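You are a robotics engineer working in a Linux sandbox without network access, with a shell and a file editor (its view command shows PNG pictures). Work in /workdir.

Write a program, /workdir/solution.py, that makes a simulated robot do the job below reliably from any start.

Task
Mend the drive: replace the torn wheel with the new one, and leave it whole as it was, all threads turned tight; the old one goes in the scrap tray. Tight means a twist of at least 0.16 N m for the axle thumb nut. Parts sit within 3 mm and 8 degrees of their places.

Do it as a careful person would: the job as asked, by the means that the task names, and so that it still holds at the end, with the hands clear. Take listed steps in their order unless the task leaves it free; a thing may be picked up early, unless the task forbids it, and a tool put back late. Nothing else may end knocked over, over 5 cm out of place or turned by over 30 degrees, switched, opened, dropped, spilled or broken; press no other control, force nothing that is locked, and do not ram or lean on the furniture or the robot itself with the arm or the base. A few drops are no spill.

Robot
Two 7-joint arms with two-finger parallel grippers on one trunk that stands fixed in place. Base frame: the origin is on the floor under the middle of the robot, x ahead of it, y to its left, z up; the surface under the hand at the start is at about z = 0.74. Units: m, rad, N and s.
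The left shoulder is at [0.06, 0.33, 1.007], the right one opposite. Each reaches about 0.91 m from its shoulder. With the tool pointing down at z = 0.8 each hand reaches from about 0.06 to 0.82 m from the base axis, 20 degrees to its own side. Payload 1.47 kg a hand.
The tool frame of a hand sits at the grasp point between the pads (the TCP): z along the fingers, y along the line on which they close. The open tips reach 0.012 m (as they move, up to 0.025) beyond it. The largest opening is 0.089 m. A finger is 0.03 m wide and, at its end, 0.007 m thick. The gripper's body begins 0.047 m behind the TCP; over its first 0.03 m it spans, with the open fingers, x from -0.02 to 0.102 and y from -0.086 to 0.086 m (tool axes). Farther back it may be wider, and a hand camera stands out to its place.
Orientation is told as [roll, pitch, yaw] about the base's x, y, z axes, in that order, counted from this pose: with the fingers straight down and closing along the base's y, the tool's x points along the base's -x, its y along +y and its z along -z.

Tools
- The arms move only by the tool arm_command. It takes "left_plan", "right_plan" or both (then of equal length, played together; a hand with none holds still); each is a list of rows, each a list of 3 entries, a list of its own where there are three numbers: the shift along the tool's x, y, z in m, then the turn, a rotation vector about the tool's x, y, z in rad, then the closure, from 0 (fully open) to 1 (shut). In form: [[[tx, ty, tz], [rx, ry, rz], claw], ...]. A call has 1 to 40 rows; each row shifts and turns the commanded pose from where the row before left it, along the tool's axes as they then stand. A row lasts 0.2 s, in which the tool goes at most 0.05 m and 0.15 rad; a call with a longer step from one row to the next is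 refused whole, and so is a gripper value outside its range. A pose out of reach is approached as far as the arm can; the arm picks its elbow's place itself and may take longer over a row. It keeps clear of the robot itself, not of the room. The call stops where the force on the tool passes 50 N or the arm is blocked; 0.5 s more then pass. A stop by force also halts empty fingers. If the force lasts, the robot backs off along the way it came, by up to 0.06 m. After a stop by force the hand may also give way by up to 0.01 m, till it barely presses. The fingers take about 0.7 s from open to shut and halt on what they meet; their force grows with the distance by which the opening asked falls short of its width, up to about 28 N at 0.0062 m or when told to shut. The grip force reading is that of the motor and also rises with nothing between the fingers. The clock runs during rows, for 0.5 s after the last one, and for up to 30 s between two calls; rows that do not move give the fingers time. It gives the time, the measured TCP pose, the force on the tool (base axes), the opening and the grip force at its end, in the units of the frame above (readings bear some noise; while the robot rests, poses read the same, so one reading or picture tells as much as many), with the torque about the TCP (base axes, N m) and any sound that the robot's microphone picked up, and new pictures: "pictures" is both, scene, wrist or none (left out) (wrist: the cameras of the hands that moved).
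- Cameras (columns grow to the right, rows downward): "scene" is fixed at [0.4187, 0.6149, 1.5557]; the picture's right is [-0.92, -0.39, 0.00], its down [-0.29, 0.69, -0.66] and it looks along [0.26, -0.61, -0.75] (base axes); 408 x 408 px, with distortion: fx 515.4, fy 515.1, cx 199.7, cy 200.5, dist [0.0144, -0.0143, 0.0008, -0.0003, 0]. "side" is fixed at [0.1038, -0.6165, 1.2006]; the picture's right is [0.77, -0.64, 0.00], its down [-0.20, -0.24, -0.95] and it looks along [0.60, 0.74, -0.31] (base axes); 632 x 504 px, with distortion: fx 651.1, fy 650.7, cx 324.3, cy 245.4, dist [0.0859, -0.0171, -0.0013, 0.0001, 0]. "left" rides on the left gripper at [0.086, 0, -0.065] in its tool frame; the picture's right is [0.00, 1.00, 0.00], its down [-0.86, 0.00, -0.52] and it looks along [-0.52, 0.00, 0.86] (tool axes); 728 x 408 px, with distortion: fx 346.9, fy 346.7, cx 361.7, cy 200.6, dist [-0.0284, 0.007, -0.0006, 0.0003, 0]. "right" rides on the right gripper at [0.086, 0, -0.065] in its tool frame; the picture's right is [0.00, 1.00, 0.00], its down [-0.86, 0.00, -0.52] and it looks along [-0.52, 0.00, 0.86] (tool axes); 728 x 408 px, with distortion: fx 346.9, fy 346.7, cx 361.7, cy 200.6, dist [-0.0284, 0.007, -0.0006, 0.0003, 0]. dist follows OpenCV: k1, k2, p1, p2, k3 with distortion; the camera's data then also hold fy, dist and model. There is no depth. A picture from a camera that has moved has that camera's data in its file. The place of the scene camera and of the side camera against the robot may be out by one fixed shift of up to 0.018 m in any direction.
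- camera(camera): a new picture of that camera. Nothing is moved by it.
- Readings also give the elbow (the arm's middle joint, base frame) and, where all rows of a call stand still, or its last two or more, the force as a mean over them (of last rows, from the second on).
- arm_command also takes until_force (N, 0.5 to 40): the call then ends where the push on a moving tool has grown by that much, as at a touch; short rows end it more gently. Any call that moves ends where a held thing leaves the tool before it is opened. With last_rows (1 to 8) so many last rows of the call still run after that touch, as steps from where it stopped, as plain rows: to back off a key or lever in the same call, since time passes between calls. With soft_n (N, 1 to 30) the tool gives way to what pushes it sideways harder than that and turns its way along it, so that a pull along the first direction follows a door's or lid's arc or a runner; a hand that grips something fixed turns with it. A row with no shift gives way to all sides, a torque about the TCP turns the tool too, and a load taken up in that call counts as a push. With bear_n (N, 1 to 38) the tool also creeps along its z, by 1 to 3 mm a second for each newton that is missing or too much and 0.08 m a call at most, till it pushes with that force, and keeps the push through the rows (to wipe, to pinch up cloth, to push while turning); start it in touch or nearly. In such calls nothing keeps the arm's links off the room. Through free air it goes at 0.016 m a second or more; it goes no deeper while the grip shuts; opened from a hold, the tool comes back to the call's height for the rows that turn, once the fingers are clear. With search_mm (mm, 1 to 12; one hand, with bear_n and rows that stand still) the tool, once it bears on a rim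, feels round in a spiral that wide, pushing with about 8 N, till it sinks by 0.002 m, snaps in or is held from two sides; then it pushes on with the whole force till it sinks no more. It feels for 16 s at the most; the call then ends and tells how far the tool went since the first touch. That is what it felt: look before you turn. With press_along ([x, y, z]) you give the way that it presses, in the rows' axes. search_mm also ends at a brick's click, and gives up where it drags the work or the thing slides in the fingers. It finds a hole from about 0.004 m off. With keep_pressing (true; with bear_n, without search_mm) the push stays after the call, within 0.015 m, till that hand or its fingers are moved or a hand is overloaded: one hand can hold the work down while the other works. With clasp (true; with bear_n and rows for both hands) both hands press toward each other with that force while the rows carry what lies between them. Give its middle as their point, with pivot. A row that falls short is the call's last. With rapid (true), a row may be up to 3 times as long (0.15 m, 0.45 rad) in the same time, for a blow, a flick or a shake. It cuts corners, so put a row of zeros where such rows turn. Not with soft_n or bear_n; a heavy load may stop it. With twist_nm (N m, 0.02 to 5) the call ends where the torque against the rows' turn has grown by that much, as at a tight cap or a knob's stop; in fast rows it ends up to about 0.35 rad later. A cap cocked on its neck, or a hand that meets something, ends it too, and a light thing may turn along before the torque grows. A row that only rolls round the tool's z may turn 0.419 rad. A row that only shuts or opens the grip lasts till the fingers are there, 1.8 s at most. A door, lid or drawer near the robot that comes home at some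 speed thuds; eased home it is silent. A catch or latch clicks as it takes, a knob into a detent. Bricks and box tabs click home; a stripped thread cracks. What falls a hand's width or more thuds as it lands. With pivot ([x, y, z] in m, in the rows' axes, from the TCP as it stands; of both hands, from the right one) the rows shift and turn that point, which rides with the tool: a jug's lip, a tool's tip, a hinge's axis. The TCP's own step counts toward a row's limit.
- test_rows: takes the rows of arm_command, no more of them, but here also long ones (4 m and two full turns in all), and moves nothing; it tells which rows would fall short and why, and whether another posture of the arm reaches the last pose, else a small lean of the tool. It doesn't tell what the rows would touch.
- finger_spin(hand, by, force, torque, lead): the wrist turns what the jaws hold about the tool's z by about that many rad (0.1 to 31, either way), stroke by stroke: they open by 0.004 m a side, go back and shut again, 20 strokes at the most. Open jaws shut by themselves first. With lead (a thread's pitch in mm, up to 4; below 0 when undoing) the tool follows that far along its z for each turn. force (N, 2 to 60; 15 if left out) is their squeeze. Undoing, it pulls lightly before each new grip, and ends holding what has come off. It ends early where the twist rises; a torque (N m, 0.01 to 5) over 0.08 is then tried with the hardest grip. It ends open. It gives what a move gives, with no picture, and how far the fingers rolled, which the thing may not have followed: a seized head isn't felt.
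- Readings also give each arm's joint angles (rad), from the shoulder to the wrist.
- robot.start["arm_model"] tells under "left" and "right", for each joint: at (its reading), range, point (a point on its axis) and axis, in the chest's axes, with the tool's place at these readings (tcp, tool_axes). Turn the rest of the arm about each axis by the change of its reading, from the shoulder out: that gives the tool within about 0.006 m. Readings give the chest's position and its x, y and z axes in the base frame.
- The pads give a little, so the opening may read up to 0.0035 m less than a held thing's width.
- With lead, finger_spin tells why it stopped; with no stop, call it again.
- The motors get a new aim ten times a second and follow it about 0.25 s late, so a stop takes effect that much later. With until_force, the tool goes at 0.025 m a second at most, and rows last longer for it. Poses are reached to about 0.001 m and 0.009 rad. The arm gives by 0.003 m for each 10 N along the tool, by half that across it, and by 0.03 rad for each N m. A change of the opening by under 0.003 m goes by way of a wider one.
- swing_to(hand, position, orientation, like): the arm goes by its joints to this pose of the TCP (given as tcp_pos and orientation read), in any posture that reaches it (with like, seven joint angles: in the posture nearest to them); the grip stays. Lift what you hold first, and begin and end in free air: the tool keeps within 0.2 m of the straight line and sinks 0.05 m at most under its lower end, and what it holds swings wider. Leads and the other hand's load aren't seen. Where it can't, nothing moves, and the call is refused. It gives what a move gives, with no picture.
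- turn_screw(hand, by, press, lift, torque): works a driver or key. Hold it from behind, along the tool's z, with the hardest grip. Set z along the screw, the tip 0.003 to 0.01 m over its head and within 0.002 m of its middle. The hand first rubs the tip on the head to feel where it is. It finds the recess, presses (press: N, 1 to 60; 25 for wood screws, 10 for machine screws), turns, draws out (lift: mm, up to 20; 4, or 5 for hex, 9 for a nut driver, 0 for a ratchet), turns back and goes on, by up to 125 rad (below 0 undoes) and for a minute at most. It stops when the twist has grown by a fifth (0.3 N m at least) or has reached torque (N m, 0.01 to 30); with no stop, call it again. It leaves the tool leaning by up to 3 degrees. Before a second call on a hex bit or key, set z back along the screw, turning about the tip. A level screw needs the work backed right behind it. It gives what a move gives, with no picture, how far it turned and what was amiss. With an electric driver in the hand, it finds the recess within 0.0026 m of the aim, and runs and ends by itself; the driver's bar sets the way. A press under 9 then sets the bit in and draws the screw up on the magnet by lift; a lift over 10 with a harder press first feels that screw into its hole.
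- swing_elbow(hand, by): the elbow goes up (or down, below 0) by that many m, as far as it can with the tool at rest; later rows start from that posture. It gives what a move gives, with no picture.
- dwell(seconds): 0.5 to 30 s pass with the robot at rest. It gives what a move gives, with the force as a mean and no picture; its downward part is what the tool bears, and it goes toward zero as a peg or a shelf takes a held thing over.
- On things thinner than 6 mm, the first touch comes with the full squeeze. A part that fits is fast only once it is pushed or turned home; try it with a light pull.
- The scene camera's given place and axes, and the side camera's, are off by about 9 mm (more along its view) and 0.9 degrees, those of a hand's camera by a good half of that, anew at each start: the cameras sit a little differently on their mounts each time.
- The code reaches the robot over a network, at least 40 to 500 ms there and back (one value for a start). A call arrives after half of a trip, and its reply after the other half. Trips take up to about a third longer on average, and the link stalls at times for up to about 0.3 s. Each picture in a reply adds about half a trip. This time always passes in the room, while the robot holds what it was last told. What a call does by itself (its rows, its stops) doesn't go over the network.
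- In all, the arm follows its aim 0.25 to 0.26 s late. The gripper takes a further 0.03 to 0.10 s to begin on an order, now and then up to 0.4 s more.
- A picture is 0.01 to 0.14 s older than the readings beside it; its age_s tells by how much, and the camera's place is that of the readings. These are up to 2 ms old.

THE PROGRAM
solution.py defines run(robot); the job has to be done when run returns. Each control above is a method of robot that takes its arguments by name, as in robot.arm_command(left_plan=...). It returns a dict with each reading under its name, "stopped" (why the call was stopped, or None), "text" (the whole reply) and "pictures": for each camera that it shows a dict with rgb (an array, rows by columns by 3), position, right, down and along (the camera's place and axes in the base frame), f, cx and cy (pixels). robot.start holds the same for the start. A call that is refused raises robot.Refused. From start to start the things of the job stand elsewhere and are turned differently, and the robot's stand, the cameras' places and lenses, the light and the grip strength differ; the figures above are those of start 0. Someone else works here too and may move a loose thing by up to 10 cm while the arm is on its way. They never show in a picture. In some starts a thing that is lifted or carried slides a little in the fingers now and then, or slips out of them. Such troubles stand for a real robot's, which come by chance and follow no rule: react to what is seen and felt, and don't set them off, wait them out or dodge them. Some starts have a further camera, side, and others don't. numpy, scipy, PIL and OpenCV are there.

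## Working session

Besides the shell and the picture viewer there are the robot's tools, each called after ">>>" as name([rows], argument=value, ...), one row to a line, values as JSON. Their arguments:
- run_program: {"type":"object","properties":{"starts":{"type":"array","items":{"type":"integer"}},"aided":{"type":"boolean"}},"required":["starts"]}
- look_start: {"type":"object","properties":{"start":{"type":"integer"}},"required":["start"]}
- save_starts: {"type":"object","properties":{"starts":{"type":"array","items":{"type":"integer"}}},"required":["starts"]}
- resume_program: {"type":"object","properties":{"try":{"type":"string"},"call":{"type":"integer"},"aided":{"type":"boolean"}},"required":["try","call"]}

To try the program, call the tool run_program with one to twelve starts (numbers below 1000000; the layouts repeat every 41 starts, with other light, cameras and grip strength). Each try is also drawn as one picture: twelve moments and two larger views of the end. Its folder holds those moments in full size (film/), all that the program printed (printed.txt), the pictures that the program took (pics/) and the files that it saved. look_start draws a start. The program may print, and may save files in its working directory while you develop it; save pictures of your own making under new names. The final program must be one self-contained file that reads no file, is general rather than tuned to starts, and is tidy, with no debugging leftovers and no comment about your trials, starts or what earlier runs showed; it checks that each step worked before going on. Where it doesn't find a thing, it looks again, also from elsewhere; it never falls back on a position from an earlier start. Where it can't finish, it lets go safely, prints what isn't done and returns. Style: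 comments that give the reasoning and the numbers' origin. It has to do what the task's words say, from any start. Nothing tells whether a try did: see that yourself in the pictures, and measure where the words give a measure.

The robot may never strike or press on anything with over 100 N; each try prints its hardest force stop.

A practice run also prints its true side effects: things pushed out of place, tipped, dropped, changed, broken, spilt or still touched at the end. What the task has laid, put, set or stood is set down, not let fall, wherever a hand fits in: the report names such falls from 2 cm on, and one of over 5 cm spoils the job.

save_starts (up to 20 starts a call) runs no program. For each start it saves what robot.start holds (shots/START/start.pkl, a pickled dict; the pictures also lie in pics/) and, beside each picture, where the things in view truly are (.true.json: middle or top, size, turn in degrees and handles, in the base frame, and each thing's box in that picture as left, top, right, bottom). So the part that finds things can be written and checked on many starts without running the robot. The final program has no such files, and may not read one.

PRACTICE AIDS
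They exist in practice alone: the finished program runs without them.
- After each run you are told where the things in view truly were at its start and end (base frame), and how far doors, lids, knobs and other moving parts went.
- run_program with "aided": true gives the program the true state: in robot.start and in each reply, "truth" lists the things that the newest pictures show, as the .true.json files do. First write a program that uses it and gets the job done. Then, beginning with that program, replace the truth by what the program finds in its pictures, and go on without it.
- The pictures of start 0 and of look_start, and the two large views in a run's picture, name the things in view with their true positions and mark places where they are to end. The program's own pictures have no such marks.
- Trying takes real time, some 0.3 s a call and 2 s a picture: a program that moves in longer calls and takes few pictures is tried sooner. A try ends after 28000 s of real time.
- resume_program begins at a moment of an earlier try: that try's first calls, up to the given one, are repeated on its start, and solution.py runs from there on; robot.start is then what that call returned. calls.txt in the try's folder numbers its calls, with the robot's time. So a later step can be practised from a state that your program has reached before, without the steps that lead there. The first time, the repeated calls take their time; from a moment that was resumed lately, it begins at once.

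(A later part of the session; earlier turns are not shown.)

```bash
cd /workdir/dev; cat p3_model.py
```

```text
def circle(radius, z, count, phase=0.0):
    """Points on a level circle, with the unit vectors along it and outward from it."""
    angle = phase + np.arange(count) * 2 * np.pi / count
    out = np.c_[np.cos(angle), np.sin(angle), np.zeros(count)]
    return radius * out + z * UP, np.cross(UP, out), out


def polygon(sides, apothem, z, offsets):
    """Like circle(), for points at these offsets from the middle of each side of a polygon."""
    middles, along, out = circle(apothem, z, sides)
    return (np.concatenate([middles + offset * along for offset in offsets]),
            np.tile(along, (len(offsets), 1)), np.tile(out, (len(offsets), 1)))


class Marks:
    """Spots on a part, in its own axes, at which a picture shows an edge.

    Each has the direction of its edge and a direction across it that points off the part. A
    mark with a half width is the middle of a narrow face, and both edges of that face count.
    Beyond an `outer` mark the part's colour ends."""
    fields = ("points", "along", "across", "half", "outer")

    def __init__(self, points, along, across, half=0.0, outer=False):
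        self.points = points
        self.along, self.across = (np.broadcast_to(a, points.shape) for a in (along, across))
        self.half, self.outer = (np.broadcast_to(a, len(points)) for a in (half, outer))

    def __getitem__(self, which):
        return Marks(*(getattr(self, name)[which] for name in self.fields))

    def __add__(self, other):
        return Marks(*(np.concatenate([getattr(self, name), getattr(other, name)])
                       for name in self.fields))

    def mirrored(self, height):
        flip = np.array([1.0, 1.0, -1.0])
        return Marks(self.points * flip + height * UP, self.along * flip, self.across * flip,
                     self.half, self.outer)


def radii_along(points, eye, low, high):
    """How near to and far from the z axis the sight lines pass between two heights.

    Lines that do not pass between these heights get no range (near > far)."""
    ray = eye - points
    rise = np.where(np.abs(ray[:, 2]) < 1e-9, 1e-9, ray[:, 2])
    a, b = np.sort(np.clip((np.array([[low], [high]]) - points[:, 2]) / rise, 0, 1), axis=0)
    closest = -np.sum(points[:, :2] * ray[:, :2], 1) / np.maximum(np.sum(ray[:, :2] ** 2, 1), 1e-12)
    near, first, last = (np.linalg.norm(points[:, :2] + s[:, None] * ray[:, :2], axis=1)
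                         for s in (np.clip(closest, a, b), a, b))
    passes = b - a > 1e-3
    return np.where(passes, near, np.inf), np.where(passes, np.maximum(first, last), 0.0)


def cylinder_outline(radius, low, high, eye):
    """The marks on a cylinder's outline as seen from the eye."""
    rim, along, out = circle(radius, 0.0, 3 * int(1000 * radius))
    facing = np.sum(out * (eye - rim), 1) > 0
    marks = (Marks(rim + high * UP, along, out + UP, outer=True)[facing != (eye[2] > high)]
             + Marks(rim + low * UP, along, out - UP, outer=True)[facing != (eye[2] < low)])
    flanks = facing != np.roll(facing, 1)
    for z in np.linspace(low, high, 4)[1:-1]:
        marks += Marks(rim + z * UP, UP, out, outer=True)[flanks]
    return marks


def span(first, last, step=0.002):
    return np.linspace(first, last, 2 + int((last - first) / step))


def shell(inner, outer, low, high):
    """Points no more than 2 mm apart on the faces of an upright ring."""
    section = [*itertools.product(span(inner, outer), (low, high)),
               *itertools.product((inner, outer), span(low, high))]
    return np.concatenate([circle(r, z, 1 + int(r * np.pi / 0.001))[0] for r, z in section])


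def slab(xs, ys, z):
    return np.array(list(itertools.product(xs, ys, [z])))


class Part:
    """A round part. Its origin is the middle of its foot and its z axis is the axle's.

    `rings` describe it for a coarse search: (colour, height, inner radius, outer radius).
    The pads meet it on both sides of `grip_middle`; with the fingertips `grip_depth` beyond
    that, they end 2 mm over the table or over the spokes."""
    period = None      # the turn after which it looks the same, if its turn matters
    two_sided = True   # either side may be up
    filling = 0.4      # how much of its surroundings in a picture has its colour, at the least

    def __init__(self, name, colour, radius, height, waist=0.0):
        self.name, self.colour, self.radius, self.height = name, colour, radius, height
        self.waist = waist   # where the full width begins
        self.middle = (waist + height) / 2 * UP
        self.rings = [(colour, 0.03, 0.0, radius)]


class Puck(Part):
    """The disc, or the nut, which has a narrower boss under its knurled ring."""

    def __init__(self, name, colour, radius, height, bore, waist=0.0, boss=0.0):
        super().__init__(name, colour, radius, height, waist)
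        self.boss, self.two_sided, self.grip_width = boss, not boss, 2 * radius
        self.rims = (radius,)
        self.grip_middle, self.grip_depth = self.middle, self.middle[2] - 0.002
        self.surface = np.concatenate([shell(bore, radius, waist, height),
                                       shell(bore, max(boss, bore), 0.0, waist)])
        points, along, out = circle(bore, height, 12)
        self.bore = Marks(points, along, -out)

    def marks(self, eye):
        marks = cylinder_outline(self.radius, self.waist, self.height, eye)
        if self.boss:
            # Where ring and boss overlap in the picture, neither has an outline.
            boss = cylinder_outline(self.boss, 0.0, self.waist, eye)
            marks = (marks[radii_along(2 * marks.points - eye, eye, 0.0, self.waist)[0] > self.boss]
                     + boss[~self.hides(2 * boss.points - eye, eye)])
        if abs(unit(eye - self.middle)[2]) > 0.3:
            marks += self.bore if eye[2] > 0 else self.bore.mirrored(self.height)
        return marks

    def hides(self, points, eye):
        return radii_along(points, eye, self.waist, self.height)[0] < self.radius + 0.001


class Wheel(Part):
    """A rim with 18 lugs, 6 sunken spokes, and a hub whose hexagonal bore has a flat at each."""
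    period, grip_width, filling = np.pi / 3, 0.031, 0.12
    hub_radius, rim_radius, spoke_top = 0.0158, 0.0523, 0.021
    rims = (rim_radius, hub_radius)
    grip_middle, grip_depth = 0.030 * UP, 0.007

    def __init__(self, name, colour):
        super().__init__(name, colour, 0.058, 0.034)
        self.surface = np.concatenate([
            shell(0.009, self.hub_radius, 0.0, self.height), shell(0.051, self.radius, 0.0, self.height),
            shell(self.hub_radius, 0.051, self.height - self.spoke_top, self.spoke_top)])
        lugs, along, out = circle(0.056, self.height, 18, np.radians(10))
        self.face = (Marks(*circle(self.rim_radius, self.height, 36, np.radians(5)), 0.0014)
                     + Marks(lugs, out, along, 0.001) + Marks(*circle(self.hub_radius, self.height, 24)))
        flats, along, out = polygon(6, 0.00865, self.height, (-0.002, 0.002))
        self.face += Marks(flats, along, -out)
        self.spokes = Marks(*(np.concatenate(column) for column in zip(*(
            (points, out, along) for points, along, out in
            (circle(r, self.spoke_top, 6) for r in np.linspace(0.021, 0.047, 6))))), 0.0015)

    def marks(self, eye):
        face, spokes = self.face, self.spokes
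        if eye[2] < self.height / 2:
            face, spokes = face.mirrored(self.height), spokes.mirrored(self.height)
        return face + spokes[~self.hides(spokes.points, eye)]

    def hides(self, points, eye):
        near, far = radii_along(points, eye, 0.0, self.height)
        return (near < self.hub_radius + 0.002) | ((near < self.radius) & (far > 0.049))


class Tray:
    """A square tray, with its origin and its `rings` as those of a part."""
    name, colour, period, height = "scrap tray", "yellow", np.pi / 2, 0.025
    rings = [("yellow", 0.025, 0.0, 0.084), ("yellow", 0.0, 0.0, 0.084),
             ("not yellow", 0.012, 0.125, 0.14)]

    def __init__(self):
        across = span(-0.085, 0.085)
        self.surface = np.concatenate([slab(across, across, 0.004), *(
            polygon(4, side, self.height, across)[0] for side in (0.081, 0.083, 0.085))])

    def marks(self, eye):
        """The outline as seen from the eye: the brim's far edges, the foot's near edges."""
        top, along, out = polygon(4, 0.085, self.height, np.linspace(-0.065, 0.065, 12))
        facing = np.sum(out * (eye - top), 1) > 0
        return Marks(top - np.outer(facing, self.height * UP), along, out, outer=True)

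    def hides(self, points, eye):
        return np.zeros(len(points), bool)


NUT = Puck("nut", "red", 0.0157, 0.016, bore=0.0043, waist=0.0047, boss=0.0088)
DISC = Puck("disc", "blue", 0.0229, 0.012, bore=0.006)
OLD_WHEEL, NEW_WHEEL = Wheel("torn wheel", "brown"), Wheel("new wheel", "grey")
# Much else is grey too, so the new wheel is told by its rim and hub with the mat all round.
NEW_WHEEL.rings = [("grey", 0.034, 0.0503, 0.0543), ("grey", 0.034, 0.010, 0.015),
                   ("green", 0.017, 0.072, 0.082)]
TRAY = Tray()

# The height of each part's foot when it is home on the axle, and the drive's look from afar.
TABLE, STUD_TOP = 0.740, 0.852
SEAT = {OLD_WHEEL: 0.792, NEW_WHEEL: 0.792, DISC: 0.826, NUT: 0.838}
DRIVE_RINGS = [("red", 0.016, 0.005, 0.016), ("blue", 0.0, 0.017, 0.023), ("brown", -0.012, 0.050, 0.055)]

# How far a part may be from a guess: shifts along (m) and turns about (rad) x, y and z.
RESTING = (0.005, 0.005, 0.0002, 0.003, 0.003, 0.05)
ON_AXLE = (0.0003, 0.0003, 0.006, 0.01, 0.01, 0.05)
HELD = (0.003, 0.003, 0.004, 0.01, 0.01, 0.05)
LOOSE = (0.002, 0.002, 0.002, 0.05, 0.05, 0.05)
GOOD_FIT = 0.55   # a right pose in plain sight fits to 0.7 and more, a wrong one to about 0.45


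def visible_marks(view, part, pose, others=()):
    """The part's marks that neither the fingers nor the other (part, pose) pairs hide."""
    marks = part.marks(pose.inverse().place(view.eye))
    points = pose.place(marks.points)
    seen = view.sees(points)
    for other, where in others:
        back = where.inverse()
        seen &= ~other.hides(back.place(points), back.place(view.eye))
    return marks[seen]


def edge_geometry(view, pose, marks):
    """The marks' pixels, their unit normals off the part, and their half widths in pixels."""
    step = 1e-4
    pixels = view.project(pose.place(marks.points))
    along = view.project(pose.place(marks.points + step * marks.along)) - pixels
    across = (view.project(pose.place(marks.points + step * marks.across)) - pixels) / step
    normals = np.c_[along[:, 1], -along[:, 0]] / np.maximum(np.hypot(*along.T), 1e-9)[:, None]
    scale = np.sum(normals * across, 1)
    return pixels, normals * np.where(scale < 0, -1, 1)[:, None], marks.half * np.abs(scale)


def find_edges(view, part, pose, marks, reach):
    """Looks across each mark, `reach` pixels each way, for the edge that belongs to it.

    Returns the edges' pixels, the normals and how clear each edge is (0 to 1)."""
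    pixels, normals, half = edge_geometry(view, pose, marks)
    half = np.where(half > 0, np.maximum(half, 1.2), 0.0)   # blur widens the narrowest faces
    shifts = np.arange(-reach, reach + 0.01, 0.5)
    along = np.c_[-normals[:, 1], normals[:, 0]][:, None]

    def profile(image, offset):
        spots = pixels[:, None] + (shifts + np.reshape(offset, (-1, 1)))[..., None] * normals[:, None]
        return sum(sample(image, spots + k * along) for k in (-1.5, 0, 1.5)) / 3

    outer, inner = (profile(view.rgb, side * half + side) - profile(view.rgb, side * half - side)
                    for side in (1, -1))
    strength = np.sqrt(np.linalg.norm(outer, axis=-1) * np.linalg.norm(inner, axis=-1))
    paint = view.colour[part.colour]
    belongs = np.where(marks.outer[:, None], profile(paint, -3.0) * (1 - profile(paint, 3.0)),
                       0.3 + 0.7 * profile(paint, np.where(half > 0, 0.0, -2.0)))
    # A narrow face differs from both its sides in the same way; a wide slope does not.
    belongs *= np.where((half[:, None] > 0) & (np.sum(outer * inner, -1) < 0), 0.25, 1.0)
    peak = np.zeros(strength.shape, bool)
    peak[:, 1:-1] = (strength[:, 1:-1] >= strength[:, :-2]) & (strength[:, 1:-1] > strength[:, 2:])
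    # Grain makes slopes of about 4 grey levels, a real edge 15 and more.
    clear = peak * belongs * ramp(strength, 4, 16)
    best = np.argmax(clear * np.sqrt(strength) * np.exp(-0.5 * (shifts / reach) ** 2), axis=1)
    rows, best = np.arange(len(pixels)), np.clip(best, 1, len(shifts) - 2)
    before, at, after = (strength[rows, best + k] for k in (-1, 0, 1))
    fine = np.clip(0.25 * (after - before) / np.maximum(2 * at - before - after, 1e-6), -0.25, 0.25)
    return pixels + (shifts[best] + fine)[:, None] * normals, normals, clear[rows, best]


def match(views, scene_of, spread, reaches, others=()):
    """Adjusts some numbers till the scene that they describe lies on the pictures' edges.

    scene_of(numbers) gives (part, pose) pairs from the lowest up, and `spread` tells how far
    each number may be expected to go. Returns the numbers and the share of the visible marks
    that ended within 1.2 pixels of a clear edge."""
    spread = np.array(spread, float)
    x = np.zeros(len(spread))
    for reach in reaches:
        scene, found = scene_of(x * spread), []
        for view in views:
            for index, (part, pose) in enumerate(scene):
                marks = visible_marks(view, part, pose, [*scene[index + 1:], *others])
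                if len(marks.points):
                    found.append((view, index, marks, *find_edges(view, part, pose, marks, reach)))
        if sum(len(marks.points) for _, _, marks, *_ in found) < 10:
            return x * spread, 0.0
        clear = np.concatenate([entry[-1] for entry in found])

        def gaps(x):
            scene = scene_of(x * spread)
            return np.concatenate([
                np.sum((view.project(scene[index][1].place(marks.points)) - pixels) * normals, 1)
                for view, index, marks, pixels, normals, _ in found])

        # Reweighted least squares: an edge that is off by many times reach / 5 hardly counts.
        for softness in (reach / 2, reach / 3, reach / 5, reach / 5):
            gap = gaps(x)
            slopes = np.stack([(gaps(x + 0.01 * e) - gap) / 0.01 for e in np.eye(len(x))], 1)
            weighted = slopes.T * clear / (1 + (gap / softness) ** 2)
            x = x - np.linalg.solve(weighted @ slopes + np.eye(len(x)), weighted @ gap + x)
    return x * spread, float(np.mean(clear * (np.abs(gaps(x)) < 1.2)))


def best_turn(views, part, pose, others=()):
    """The pose turned about its own axis to where the pictures show most of the part's edges."""
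    def support(candidate):
        total = 0.0
        for view in views:
            marks = visible_marks(view, part, candidate, others)
            if len(marks.points):
                total += find_edges(view, part, candidate, marks, 3)[2].sum()
        return total

    turns = np.arange(-part.period / 2, part.period / 2, np.radians(2))
    return max((pose.turned(angle) for angle in turns), key=support)


def fit(views, part, guess, spread, others=()):
    """The part's pose near the guess, and how well it fits (see match)."""
    def scene_of(numbers):
        return [(part, Pose(guess.p + numbers[:3], R=turn(numbers[3:]) @ guess.R))]

    numbers, share = match(views, scene_of, spread, (10, 5, 3, 2.5), others)
    return scene_of(numbers)[0][1], share


def ring_search(view, rings, foot, centre, half):
    """The places in a square about the centre at which the rings of colour show.

    The best comes first. A true place scores 0.5 to 1, and less only where much is hidden."""
    step = 0.001 if half < 0.1 else 0.002
    margin = int(max(ring[3] for ring in rings) / step) + 1
    cells = np.arange(-int(half / step) - margin, int(half / step) + margin + 1) * step
    grid = np.stack([*np.meshgrid(cells, cells), np.zeros((len(cells),) * 2)], -1) + vec(centre, foot)
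    radii = np.hypot(*np.mgrid[-margin:margin + 1, -margin:margin + 1]) * step
    score = np.ones(grid.shape[:2], np.float32)
    for colour, height, inner, outer in rings:
        kernel = ((radii >= inner) & (radii <= outer)).astype(np.float32)
        kernel /= kernel.sum()
        pixels = view.project(grid + height * UP)
        seen = sample(view.unhidden, pixels)
        paint = sample(view.colour[colour.removeprefix("not ")], pixels)
        paint = 1 - paint if colour.startswith("not ") else paint
        # What is hidden does not count against a ring as long as most of it is seen.
        share = cv2.filter2D(paint * seen, -1, kernel) / np.maximum(cv2.filter2D(seen, -1, kernel), 0.6)
        score *= np.clip(share, 0, 1)
    score, grid = (a[margin:-margin, margin:-margin] for a in (cv2.GaussianBlur(score, (0, 0), 0.7), grid))
    places = []
    while score.max() > 0.2:
        places.append(grid[np.unravel_index(np.argmax(score), score.shape)])
        score[np.linalg.norm(grid - places[-1], axis=-1) < 0.03] = 0
    return places


def spot(view, part, foot, centre, half, others=()):
    """The pose of a part that stands at the height `foot` in a square about the centre, or None."""
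    for place in ring_search(view, part.rings, foot, centre, half)[:3]:
        pose = Pose(place)
        if isinstance(part, Wheel):
            pose, _ = fit([view], part, pose, [*RESTING[:5], 1e-5], others)
        if part.period:
            pose = best_turn([view], part, pose, others)
        pose, share = fit([view], part, pose, RESTING, others)
        if share > GOOD_FIT:
            return pose
    return None


def edge_distances(view, colour):
    """For each of 8 directions: how far each pixel is from such an edge near that colour."""
    smooth = cv2.GaussianBlur(view.rgb, (0, 0), 1.0)
    dx, dy = cv2.Sobel(smooth, -1, 1, 0), cv2.Sobel(smooth, -1, 0, 1)
    # Sobel gives 8 times the slope: edges of 6 grey levels a pixel, and their tails down to 3.
    edges = cv2.Canny(np.int16(dx), np.int16(dy), 24, 48) > 0
    edges &= cv2.dilate(view.colour[colour] * view.unhidden, np.ones((5, 5))) > 0.4
    direction = np.arctan2(2 * np.sum(dx * dy, -1), np.sum(dx * dx - dy * dy, -1)) / 2 + np.pi / 2
    return np.stack([cv2.distanceTransform(
        np.uint8(~edges | (np.abs(wrap(direction - k * np.pi / 8, np.pi)) > 0.35)), cv2.DIST_L2, 3)
        for k in range(8)])


def rim_support(view, distances, part, middles, axes, slack):
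    """For many poses: how many spots on the part's rims meet an edge, and how many are in sight.

    The face toward the eye counts wholly, the other one by the half of its rim that shows."""
    sight = view.eye - middles
    toward = axes * np.where(np.sum(axes * sight, 1, keepdims=True) < 0, -1, 1)
    side = unit(np.cross(toward, sight))
    half = (part.height - part.waist) / 2
    rims = np.array([circle(radius, z, 16)[0] for radius, z in
                     [(part.rims[0], -half), *((radius, half) for radius in part.rims)]])
    counts = (rims[..., 2] > 0) | (rims[..., 0] > 0.001)
    points = rims.reshape(-1, 3) @ np.stack([np.cross(side, toward), side, toward], 1) + middles[:, None]
    pixels = view.project(points).reshape(-1, *rims.shape[:2], 2)
    run = (np.roll(pixels, 1, 2) - np.roll(pixels, -1, 2))[:, counts]
    pixels = pixels[:, counts]
    direction = np.rint(np.arctan2(run[..., 1], run[..., 0]) * 8 / np.pi).astype(int) % 8
    column, row = np.moveaxis(np.clip(np.rint(pixels), 0, view.size - 1).astype(int), -1, 0)
    seen = sample(view.unhidden, pixels)
    slack = slack * view.focal[0] / np.linalg.norm(sight, axis=1, keepdims=True)
    return np.mean(seen * np.maximum(1 - distances[direction, row, column] / slack, 0), 1), seen.mean(1)


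def likely_rims(views, part, low, high):
    """Middles and axes at which a part's rims may lie, the best first.

    Many random poses are drawn where the pictures show its colour; the better ones stay and
    take ever smaller random steps toward the edges."""
    random = np.random.default_rng(0)
    distances = [edge_distances(view, part.colour) for view in views]

    def over_views(pairs):
        found, seen = np.sum(pairs, axis=0)
        return found / np.maximum(seen, 0.6 * len(views))

    def score(middles, axes, slack):
        return np.concatenate([over_views([
            rim_support(view, table, part, middles[k:k + 5000], axes[k:k + 5000], slack)
            for view, table in zip(views, distances)]) for k in range(0, len(axes), 5000)])

    def colour_at(view, points):
        blur = 0.5 * part.radius * view.focal[0] / np.linalg.norm(view.eye - vec((low + high) / 2, TABLE))
        return [sample(cv2.GaussianBlur(image, (0, 0), blur), view.project(points))
                for image in (view.colour[part.colour] * view.unhidden, view.unhidden)]

    middles = random.uniform(vec(low, TABLE), vec(high, STUD_TOP + 0.015), (500000, 3))
    paint = over_views([colour_at(view, middles) for view in views]).astype(float)
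    odds = np.minimum(paint, part.filling) ** 6 + 1e-30
    middles = random.choice(middles, int(5e6 * part.radius), p=odds / odds.sum())
    axes = unit(random.normal(size=middles.shape))
    # No rim can be under the table.
    sunk = TABLE - middles[:, 2] + part.radius * np.hypot(*axes[:, :2].T) + 0.005 * np.abs(axes[:, 2])
    middles = middles + np.maximum(sunk, 0)[:, None] * UP
    best = np.argsort(-score(middles, axes, 0.008))
    for keep, slack in ((4000, 0.008), (2000, 0.006), (1000, 0.004), (500, 0.003), (200, 0.002)):
        middles, axes = middles[best[:keep]], axes[best[:keep]]
        scores = score(middles, axes, slack)
        for _ in range(20000 // keep):
            steps = random.normal(size=(2, keep, 3)) * slack / 4
            tries = middles + steps[0], unit(axes + steps[1] / part.radius)
            better = (tried := score(*tries, slack)) > scores
            middles[better], axes[better], scores[better] = tries[0][better], tries[1][better], tried[better]
        best = np.argsort(-scores)
    return middles[best], axes[best]


def locate(views, part, low, high, others=()):
    """The pose of a part that lies anyhow between two corners, from several views, and its fit."""
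    middles, axes = likely_rims(views, part, low, high)
    results = []
    while len(axes) and len(results) < 6:
        for axis in [axes[0] * np.sign(axes[0, 2])] if part.two_sided else [axes[0], -axes[0]]:
            # A puck's turn does not show; it is taken so that its y axis is level.
            pose = Pose(middles[0], np.arctan2(axis[1], axis[0]), lean_of(axis)) @ Pose(-part.middle)
            if part.period:
                pose = best_turn(views, part, pose, others)
            results.append(fit(views, part, pose, LOOSE, others))
        unlike = (np.linalg.norm(middles - middles[0], axis=1) > 0.005) | (np.abs(axes @ axes[0]) < 0.97)
        middles, axes = middles[unlike], axes[unlike]
    return max(results, key=lambda result: result[1])


def calibrate(views, axle, known):
    """Finds how a hand's camera sits on its mount from several views of the untouched drive.

    `axle` is the axle's place and the turn of its hexagon; unless `known`, it is found too.
    Returns the mount, the axle and how well the drive fits."""
    def apply(numbers):
        for view in views:
            view.set_mount(numbers[:6])
        return Pose(axle.p + vec(numbers[6:8], 0.0), axle.yaw + numbers[8])

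    # First by the nut's middle alone, as edges are only found from a few pixels off.
    spread = np.array([0.006] * 3 + [0.01] * 3 + ([1e-4, 1e-4, 0.005] if known else [0.02, 0.02, 0.05]))
    apply(np.zeros(9))
    middles = [(view, view.project(place + NUT.height * UP)) for view in views
               for place in ring_search(view, DRIVE_RINGS, SEAT[NUT], axle.p, 0.06)[:1]]

    def misses(numbers):
        top = vec(apply(numbers).p, SEAT[NUT] + NUT.height)
        return np.concatenate([*((view.project(top) - middle) / 2 for view, middle in middles),
                               numbers / spread])

    rough = least_squares(misses, np.zeros(9), loss="soft_l1", x_scale=spread).x
    if not known:
        wheel = apply(rough).at_height(SEAT[OLD_WHEEL])
        over = [(part, wheel.at_height(SEAT[part])) for part in (DISC, NUT)]
        rough[8] = best_turn(views, OLD_WHEEL, wheel, over).yaw - axle.yaw

    def scene_of(numbers):
        middle = apply(rough + numbers)
        return [(part, middle.at_height(SEAT[part])) for part in (OLD_WHEEL, DISC, NUT)]

    numbers, share = match(views, scene_of, spread, (8, 5, 3, 2.5))
    return (rough + numbers)[:6], apply(rough + numbers), share
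```

```bash
cd /workdir/dev; cat p4_plan.py
```

```text
NUT_START = SEAT[NUT] + 0.008   # the nut sinks this far onto the stud before its thread takes
TRAY_FLOOR = TABLE + 0.004
STACK = [NEW_WHEEL, DISC, NUT]  # what the axle is to carry, from the bottom up
FINGER_GAP = 0.016              # how much wider than a part the fingers open for it
CARD_BEHIND = 0.17              # the picture card stands at least this far behind the axle
REGRIP = 30.0                   # the cost of a further grip: more than all the others together


def is_level(part, pose):
    return pose.tilt * part.radius < 0.002


def is_square(hold):
    """On the axle the hand presses and turns about its own axis, so the part has to share it."""
    return (hold.tilt < 0.09) & (np.linalg.norm(hold.p[..., :2], axis=-1) < 0.005)


def lean_cost(poses):
    """The wrist comes near the table when the hand leans by more than 65 degrees."""
    return np.where(poses.tilt < 1.15, 4 * poses.tilt * (1 + poses.tilt), np.inf)


@functools.cache
def hand_outline(part):
    """Points 0.01 m apart on a hand that is open for a part: fingers, body, camera and wrist."""
    tip, half = -tip_length(part.grip_width), (part.grip_width + FINGER_GAP) / 2
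    points = [slab(span(-0.035, 0.022, 0.01), span(-0.088, 0.088, 0.01), 0.047),
              slab(span(-0.11, -0.04, 0.01), span(-0.03, 0.03, 0.01), 0.047),
              slab((-0.035, 0.035), span(-0.07, 0.07, 0.01), 0.08),
              *(circle(0.055, z, 24)[0] for z in (0.11, 0.14, 0.19, 0.25))]
    for z in span(tip, 0.04, 0.01):
        outer = half + np.interp(z, (tip + 0.01, tip + 0.017, 0.025), (0.008, 0.022, 0.04))
        points.append(slab(span(-0.015, 0.015, 0.01), (-outer, -half, half, outer), z))
    return np.concatenate(points)


def footings(part, hinge):
    """The poses in which a part may be let go on the mat, tipped about the hinge, and their costs.

    A wheel is laid flat. A puck settles flat by itself from 40 degrees off, and stays on its
    edge within 10. No hand can lean far enough to turn the nut over in one go, so on its edge
    it needs one more grip, and upside down two."""
    tips = np.radians([0] if isinstance(part, Wheel) else np.arange(-180, 180, 10))
    costs = np.full(len(tips), np.inf)
    for rest, slack, cost in ((0.0, 0.71, 0.0), (np.pi / 2, 0.18, REGRIP),
                              (np.pi, 0.71, 0.0 if part.two_sided else 2 * REGRIP)):
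        off = np.abs(np.abs(tips) - rest)
        costs = np.where(off < slack, cost + 10 * off, costs)
    poses = Pose(np.zeros(3), lean=np.outer(tips, hinge))
    return poses.moved(-poses.place(part.middle) * (1 - UP) - np.outer(poses.lowest(part.surface), UP)), costs


@functools.cache
def grips(part):
    """The hand's poses in a part's axes when it grips it across, and their costs.

    Hub and pucks have twelve flats, two of which the pads should meet squarely. The hand may
    lean about the closing line, and take less of the part or take it with a corner of the
    pads. The cost includes that of the best way to set the part down afterwards."""
    leans = np.radians(np.arange(-30, 31, 10) if isinstance(part, Wheel) else np.arange(-180, 180, 10))
    lean, aside, depth = np.array(list(itertools.product(
        leans, (0.0, -0.006, 0.006, -0.011, 0.011), (1.0, 0.6, 0.2)))).T
    closing = np.array([0.0, 1.0, 0.0])
    poses = (Pose(part.grip_middle, lean=np.outer(lean, closing))
             @ Pose(np.c_[aside, 0 * aside, tip_length(part.grip_width) - depth * part.grip_depth]))
    lying, costs = footings(part, closing)
    released = lying[:, None] @ poses
    costs = np.where(released.lowest(hand_outline(part)) > 0.001,
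                     costs[:, None] + lean_cost(released), np.inf).min(0)
    costs += 150 * np.abs(aside) + 3 * (1 - depth) + 2 * ~is_square(poses.inverse())
    return Pose(np.zeros(3), np.arange(12)[:, None] * np.pi / 6) @ poses, costs


def fixtures(views, axle):
    """Points on the drive's body and on the card, which leans back by 22 degrees or more."""
    plate = slab(span(-0.06, 0.06), span(-0.065, 0.065), 0.010)
    body = np.concatenate([plate, *(shell(0.0, radius, top, top) for radius, top in (
        (0.029, 0.048), (0.017, 0.052), (0.010, 0.0745), (0.006, 0.097), (0.004, STUD_TOP - TABLE))),
        *(shell(0.0, 0.005, 0.014, 0.014) + screw for screw in slab((-0.05, 0.05), (-0.055, 0.055), 0.0))])
    # The foot plate is turned so that it covers the least of what the pictures show as mat.
    turns = Pose(vec(axle.p, TABLE), np.radians(np.arange(0, 180, 2)))
    green = sum(view.paint("green", turns.place(plate[::3])).sum(1) for view in views)
    card = slab(span(0.0, 0.15), span(-0.08, 0.45), 0.0)
    card[:, 2] = np.minimum(2.5 * card[:, 0], 0.24)
    return np.concatenate([turns[np.argmin(green)].place(body),
                           card + vec(axle.p, TABLE) + (CARD_BEHIND, 0.0, 0.0)])


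class Relief:
    """How high things stand on the table, on a grid of 2 mm."""

    def __init__(self, points):
        self.top = np.full((600, 800), TABLE)
        np.maximum.at(self.top, self.cells(points), points[:, 2])

    def cells(self, points):
        return (np.clip(np.rint(points[..., 0] / 0.002), 0, 599).astype(int),
                np.clip(np.rint(points[..., 1] / 0.002) + 400, 0, 799).astype(int))

    def near(self, points, margin):
        """The height of the highest thing within the margin of each point."""
        kernel = cv2.getStructuringElement(cv2.MORPH_ELLIPSE, (1 + round(margin / 0.001),) * 2)
        return cv2.dilate(self.top, kernel)[self.cells(points)]

    def clears(self, points, margin):
        return np.all(points[..., 2] > self.near(points, margin) + 0.001, -1)


class Scene:
    """What is known of the things on the table, and what follows from it for the hands."""

    def __init__(self):
        self.axle = None      # its place, and the turn of its hexagon
        self.fixtures = None
        self.at = {}          # where each thing lies
        self.missing = {}     # the place near which each lost thing is to be looked for
        self.doubtful = set()   # parts that do not count as in place till they are put there anew
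        self.tried = []       # the hand's poses in the tries since the last one that worked

    def note(self, part, pose):
        """Takes the noise out of a measured pose where the part plainly lies on a known face."""
        if part is not TRAY:
            floors = [TRAY_FLOOR if self.over_tray(pose) else TABLE]
            if is_level(part, pose):
                centred = apart(pose.p, self.axle.p) < 0.004
                pose = Pose(vec((self.axle if centred else pose).p, pose.p[2]), pose.yaw)
                floors += [SEAT[part]] * bool(centred)
            for gap in pose.lowest(part.surface) - np.array(floors):
                if -0.004 < gap < 0.002:
                    pose = pose.moved(-gap * UP)
        self.at[part] = pose
        self.missing.pop(part, None)

    def lose(self, part, place):
        """Forgets where a thing lies; one that was in the hand has fallen near the place."""
        if part in self.at:
            place = self.at.pop(part).p
        else:
            self.doubtful.add(part)
        self.missing[part] = place

    # How things stand

    def over_axle(self, pose):
        return apart(pose.p, self.axle.p) < 0.001

    def over_tray(self, pose):
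        return TRAY in self.at and np.abs(self.at[TRAY].inverse().place(pose.p)[:2]).max() < 0.085

    def is_seated(self, part, pose):
        return (self.over_axle(pose) and is_level(part, pose)
                and pose.p[2] < (NUT_START if part is NUT else SEAT[part]) + 0.0025)

    def is_flat(self, part, pose):
        """Whether it lies the right way up on the mat or on the tray's floor."""
        return is_level(part, pose) and pose.p[2] < TRAY_FLOOR + 0.001

    @property
    def parts(self):
        """The parts that lie somewhere, from the lowest up."""
        return sorted((part for part in self.at if part is not TRAY), key=self.top_of)

    def top_of(self, part):
        return self.at[part].place(part.surface)[:, 2].max()

    @property
    def highest(self):
        """A fallen wheel that hangs on the stud by its spokes stands 0.055 m higher than that."""
        fallen = any(isinstance(part, Wheel) for part in self.missing)
        return max([STUD_TOP + (0.055 if fallen else 0.002), *map(self.top_of, self.parts)])

    @property
    def stack(self):
        return [part for part in self.parts
                if self.is_seated(part, self.at[part]) and part not in self.doubtful]

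    @property
    def scrapped(self):
        pose = self.at.get(OLD_WHEEL)
        return (pose is not None and OLD_WHEEL not in self.doubtful
                and self.over_tray(pose) and self.is_flat(OLD_WHEEL, pose))

    @property
    def astray(self):
        """The parts that lie where they cannot stay, from the top down, and the lost ones."""
        placed = self.stack + [OLD_WHEEL] * bool(self.scrapped)
        return [part for part in self.parts[::-1] if part not in placed and (
            self.over_tray(self.at[part]) or not self.is_flat(part, self.at[part]))] + list(self.missing)

    def wanted(self):
        """The parts of which one is to be moved next; none once all are in their places."""
        stack = self.stack
        if self.astray:
            return self.astray
        if stack != STACK[:len(stack)]:
            return stack[-1:]
        return STACK[len(stack):][:1] if self.scrapped else [OLD_WHEEL]

    def in_the_way_of(self, part):
        """The parts that may hide a lost one or keep the fingers from it, from the top down."""
        place, room = ((self.at[part].p, part.radius + 0.04) if part in self.at
                       else (self.missing[part], 0.1))
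        near = [other for other in self.parts[::-1]
                if other is not part and apart(self.at[other].p, place) < other.radius + room]
        stack = self.stack
        return list(dict.fromkeys(stack[-1] if other in stack else other for other in near))

    def goal_of(self, part):
        """Where a part belongs, or None while it has to wait on the mat."""
        others = [other for other in self.astray if other is not part]
        if part is OLD_WHEEL:
            taken = any(other in self.at and self.over_tray(self.at[other]) for other in others)
            return None if taken else self.at[TRAY].at_height(TRAY_FLOOR)
        stack = [*self.stack, part]
        if others or not self.scrapped or stack != STACK[:len(stack)]:
            return None
        return self.axle.at_height(NUT_START if part is NUT else SEAT[part])

    def covering(self, part, hand):
        """The other things, with their poses, that may stand between a hand's camera and this one."""
        stack = self.stack
        under = stack[:stack.index(part)] if part in stack else []
        others = [(other, pose) for other, pose in self.at.items() if other not in (part, *under)]
        return others + ([(hand.part, hand.part_pose)] if hand.part else [])

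    # Choosing poses

    def points(self, but):
        return np.concatenate([self.fixtures, *(pose.place(other.surface)
                                                for other, pose in self.at.items() if other is not but)])

    def depth_of(self, part, pose):
        """How far a part has to go straight up to be over all that stands close to it."""
        points = pose.place(part.surface)
        return Relief(self.points(part)).near(points, 0.008).max() + 0.003 - points[:, 2].min()

    def easiest(self, hand, part, place, poses, costs, held):
        """Of the hand's poses for gripping or letting go of a part at a place: the best and its cost.

        The hand comes and goes straight down and up, so the relief tells what it would meet."""
        spare = hand.spare_reach(poses.moved(max(self.depth_of(part, place), 0.03) * UP))
        twist = hand.twist_of(poses)
        # Upright; neither stretched nor close to the trunk; the camera on the robot's side;
        # little turning; and not as in a try that failed.
        costs = (costs + lean_cost(poses) + 80 * np.maximum(0.012 - spare, 0) + 20 * np.maximum(spare - 0.25, 0)
                 - 0.3 * np.cos(twist) + 0.1 * np.abs(twist - hand.twist)
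                 + sum(1.5 * ((poses.angle_to(pose) < 0.35) & (apart(poses.p, pose.p) < 0.03))
                       for pose in self.tried))
        which = np.nonzero(np.isfinite(costs) & (spare > 0) & (twist > TWIST_MIN) & (twist < TWIST_MAX))
        if not len(which[0]):
            return None, np.inf
        poses, costs, around = poses[which], costs[which], self.points(part)
        # A held part may have slid deeper in, so the fingertips may touch down 4 mm before it.
        outline = poses.place(hand_outline(part)) + held * 0.005 * UP
        solid = around if held else np.concatenate([around, place.place(part.surface)])
        costs[~Relief(solid).clears(outline, 0.002)] = np.inf
        costs += sum(0.4 * ~Relief(around).clears(outline, margin) for margin in (0.006, 0.012, 0.018))
        best = np.argmin(costs)
        return (poses[best] if np.isfinite(costs[best]) else None), costs[best]

    def grip(self, hand, part, pose):
        """The hand's pose for taking a part that lies like this, or None, and its cost."""
        poses, costs = grips(part)
        if part is NUT and self.is_seated(NUT, pose):
            costs = np.where(is_square(poses.inverse()), costs, np.inf)
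        return self.easiest(hand, part, pose, pose @ poses, costs, held=False)

    def landing(self, hand, part, hold, place):
        """The pose in which a part that is held like this is best let go at a place, or None."""
        if place is None or self.over_axle(place) and not is_square(hold):
            return None
        lying, costs = footings(part, unit(hold.R[1] * (1 - UP)))
        count = 18
        if self.over_axle(place):
            costs = np.where(lying.tilt < 0.01, costs, np.inf)
            count = 6 if part.period else count
        goals = place @ Pose(np.zeros(3), np.arange(count)[:, None] * 2 * np.pi / count) @ lying
        pose, _ = self.easiest(hand, part, place, goals @ hold.inverse(), costs, held=True)
        return pose and pose @ hold

    def helps(self, hand, part, hold, place, taker):
        """Whether the hand can leave a part there so that the taker then gets a better grip."""
        goal = self.landing(hand, part, hold, place)
        if goal is None:
            return False
        quarters = round(goal.tilt / (np.pi / 2))
        if quarters == 0 or quarters == 2 and part.two_sided:
            grip, _ = self.grip(taker, part, place)
            return grip is not None and is_square(grip.inverse() @ place)
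        return self.grip(taker, part, goal)[1] < quarters * REGRIP
```

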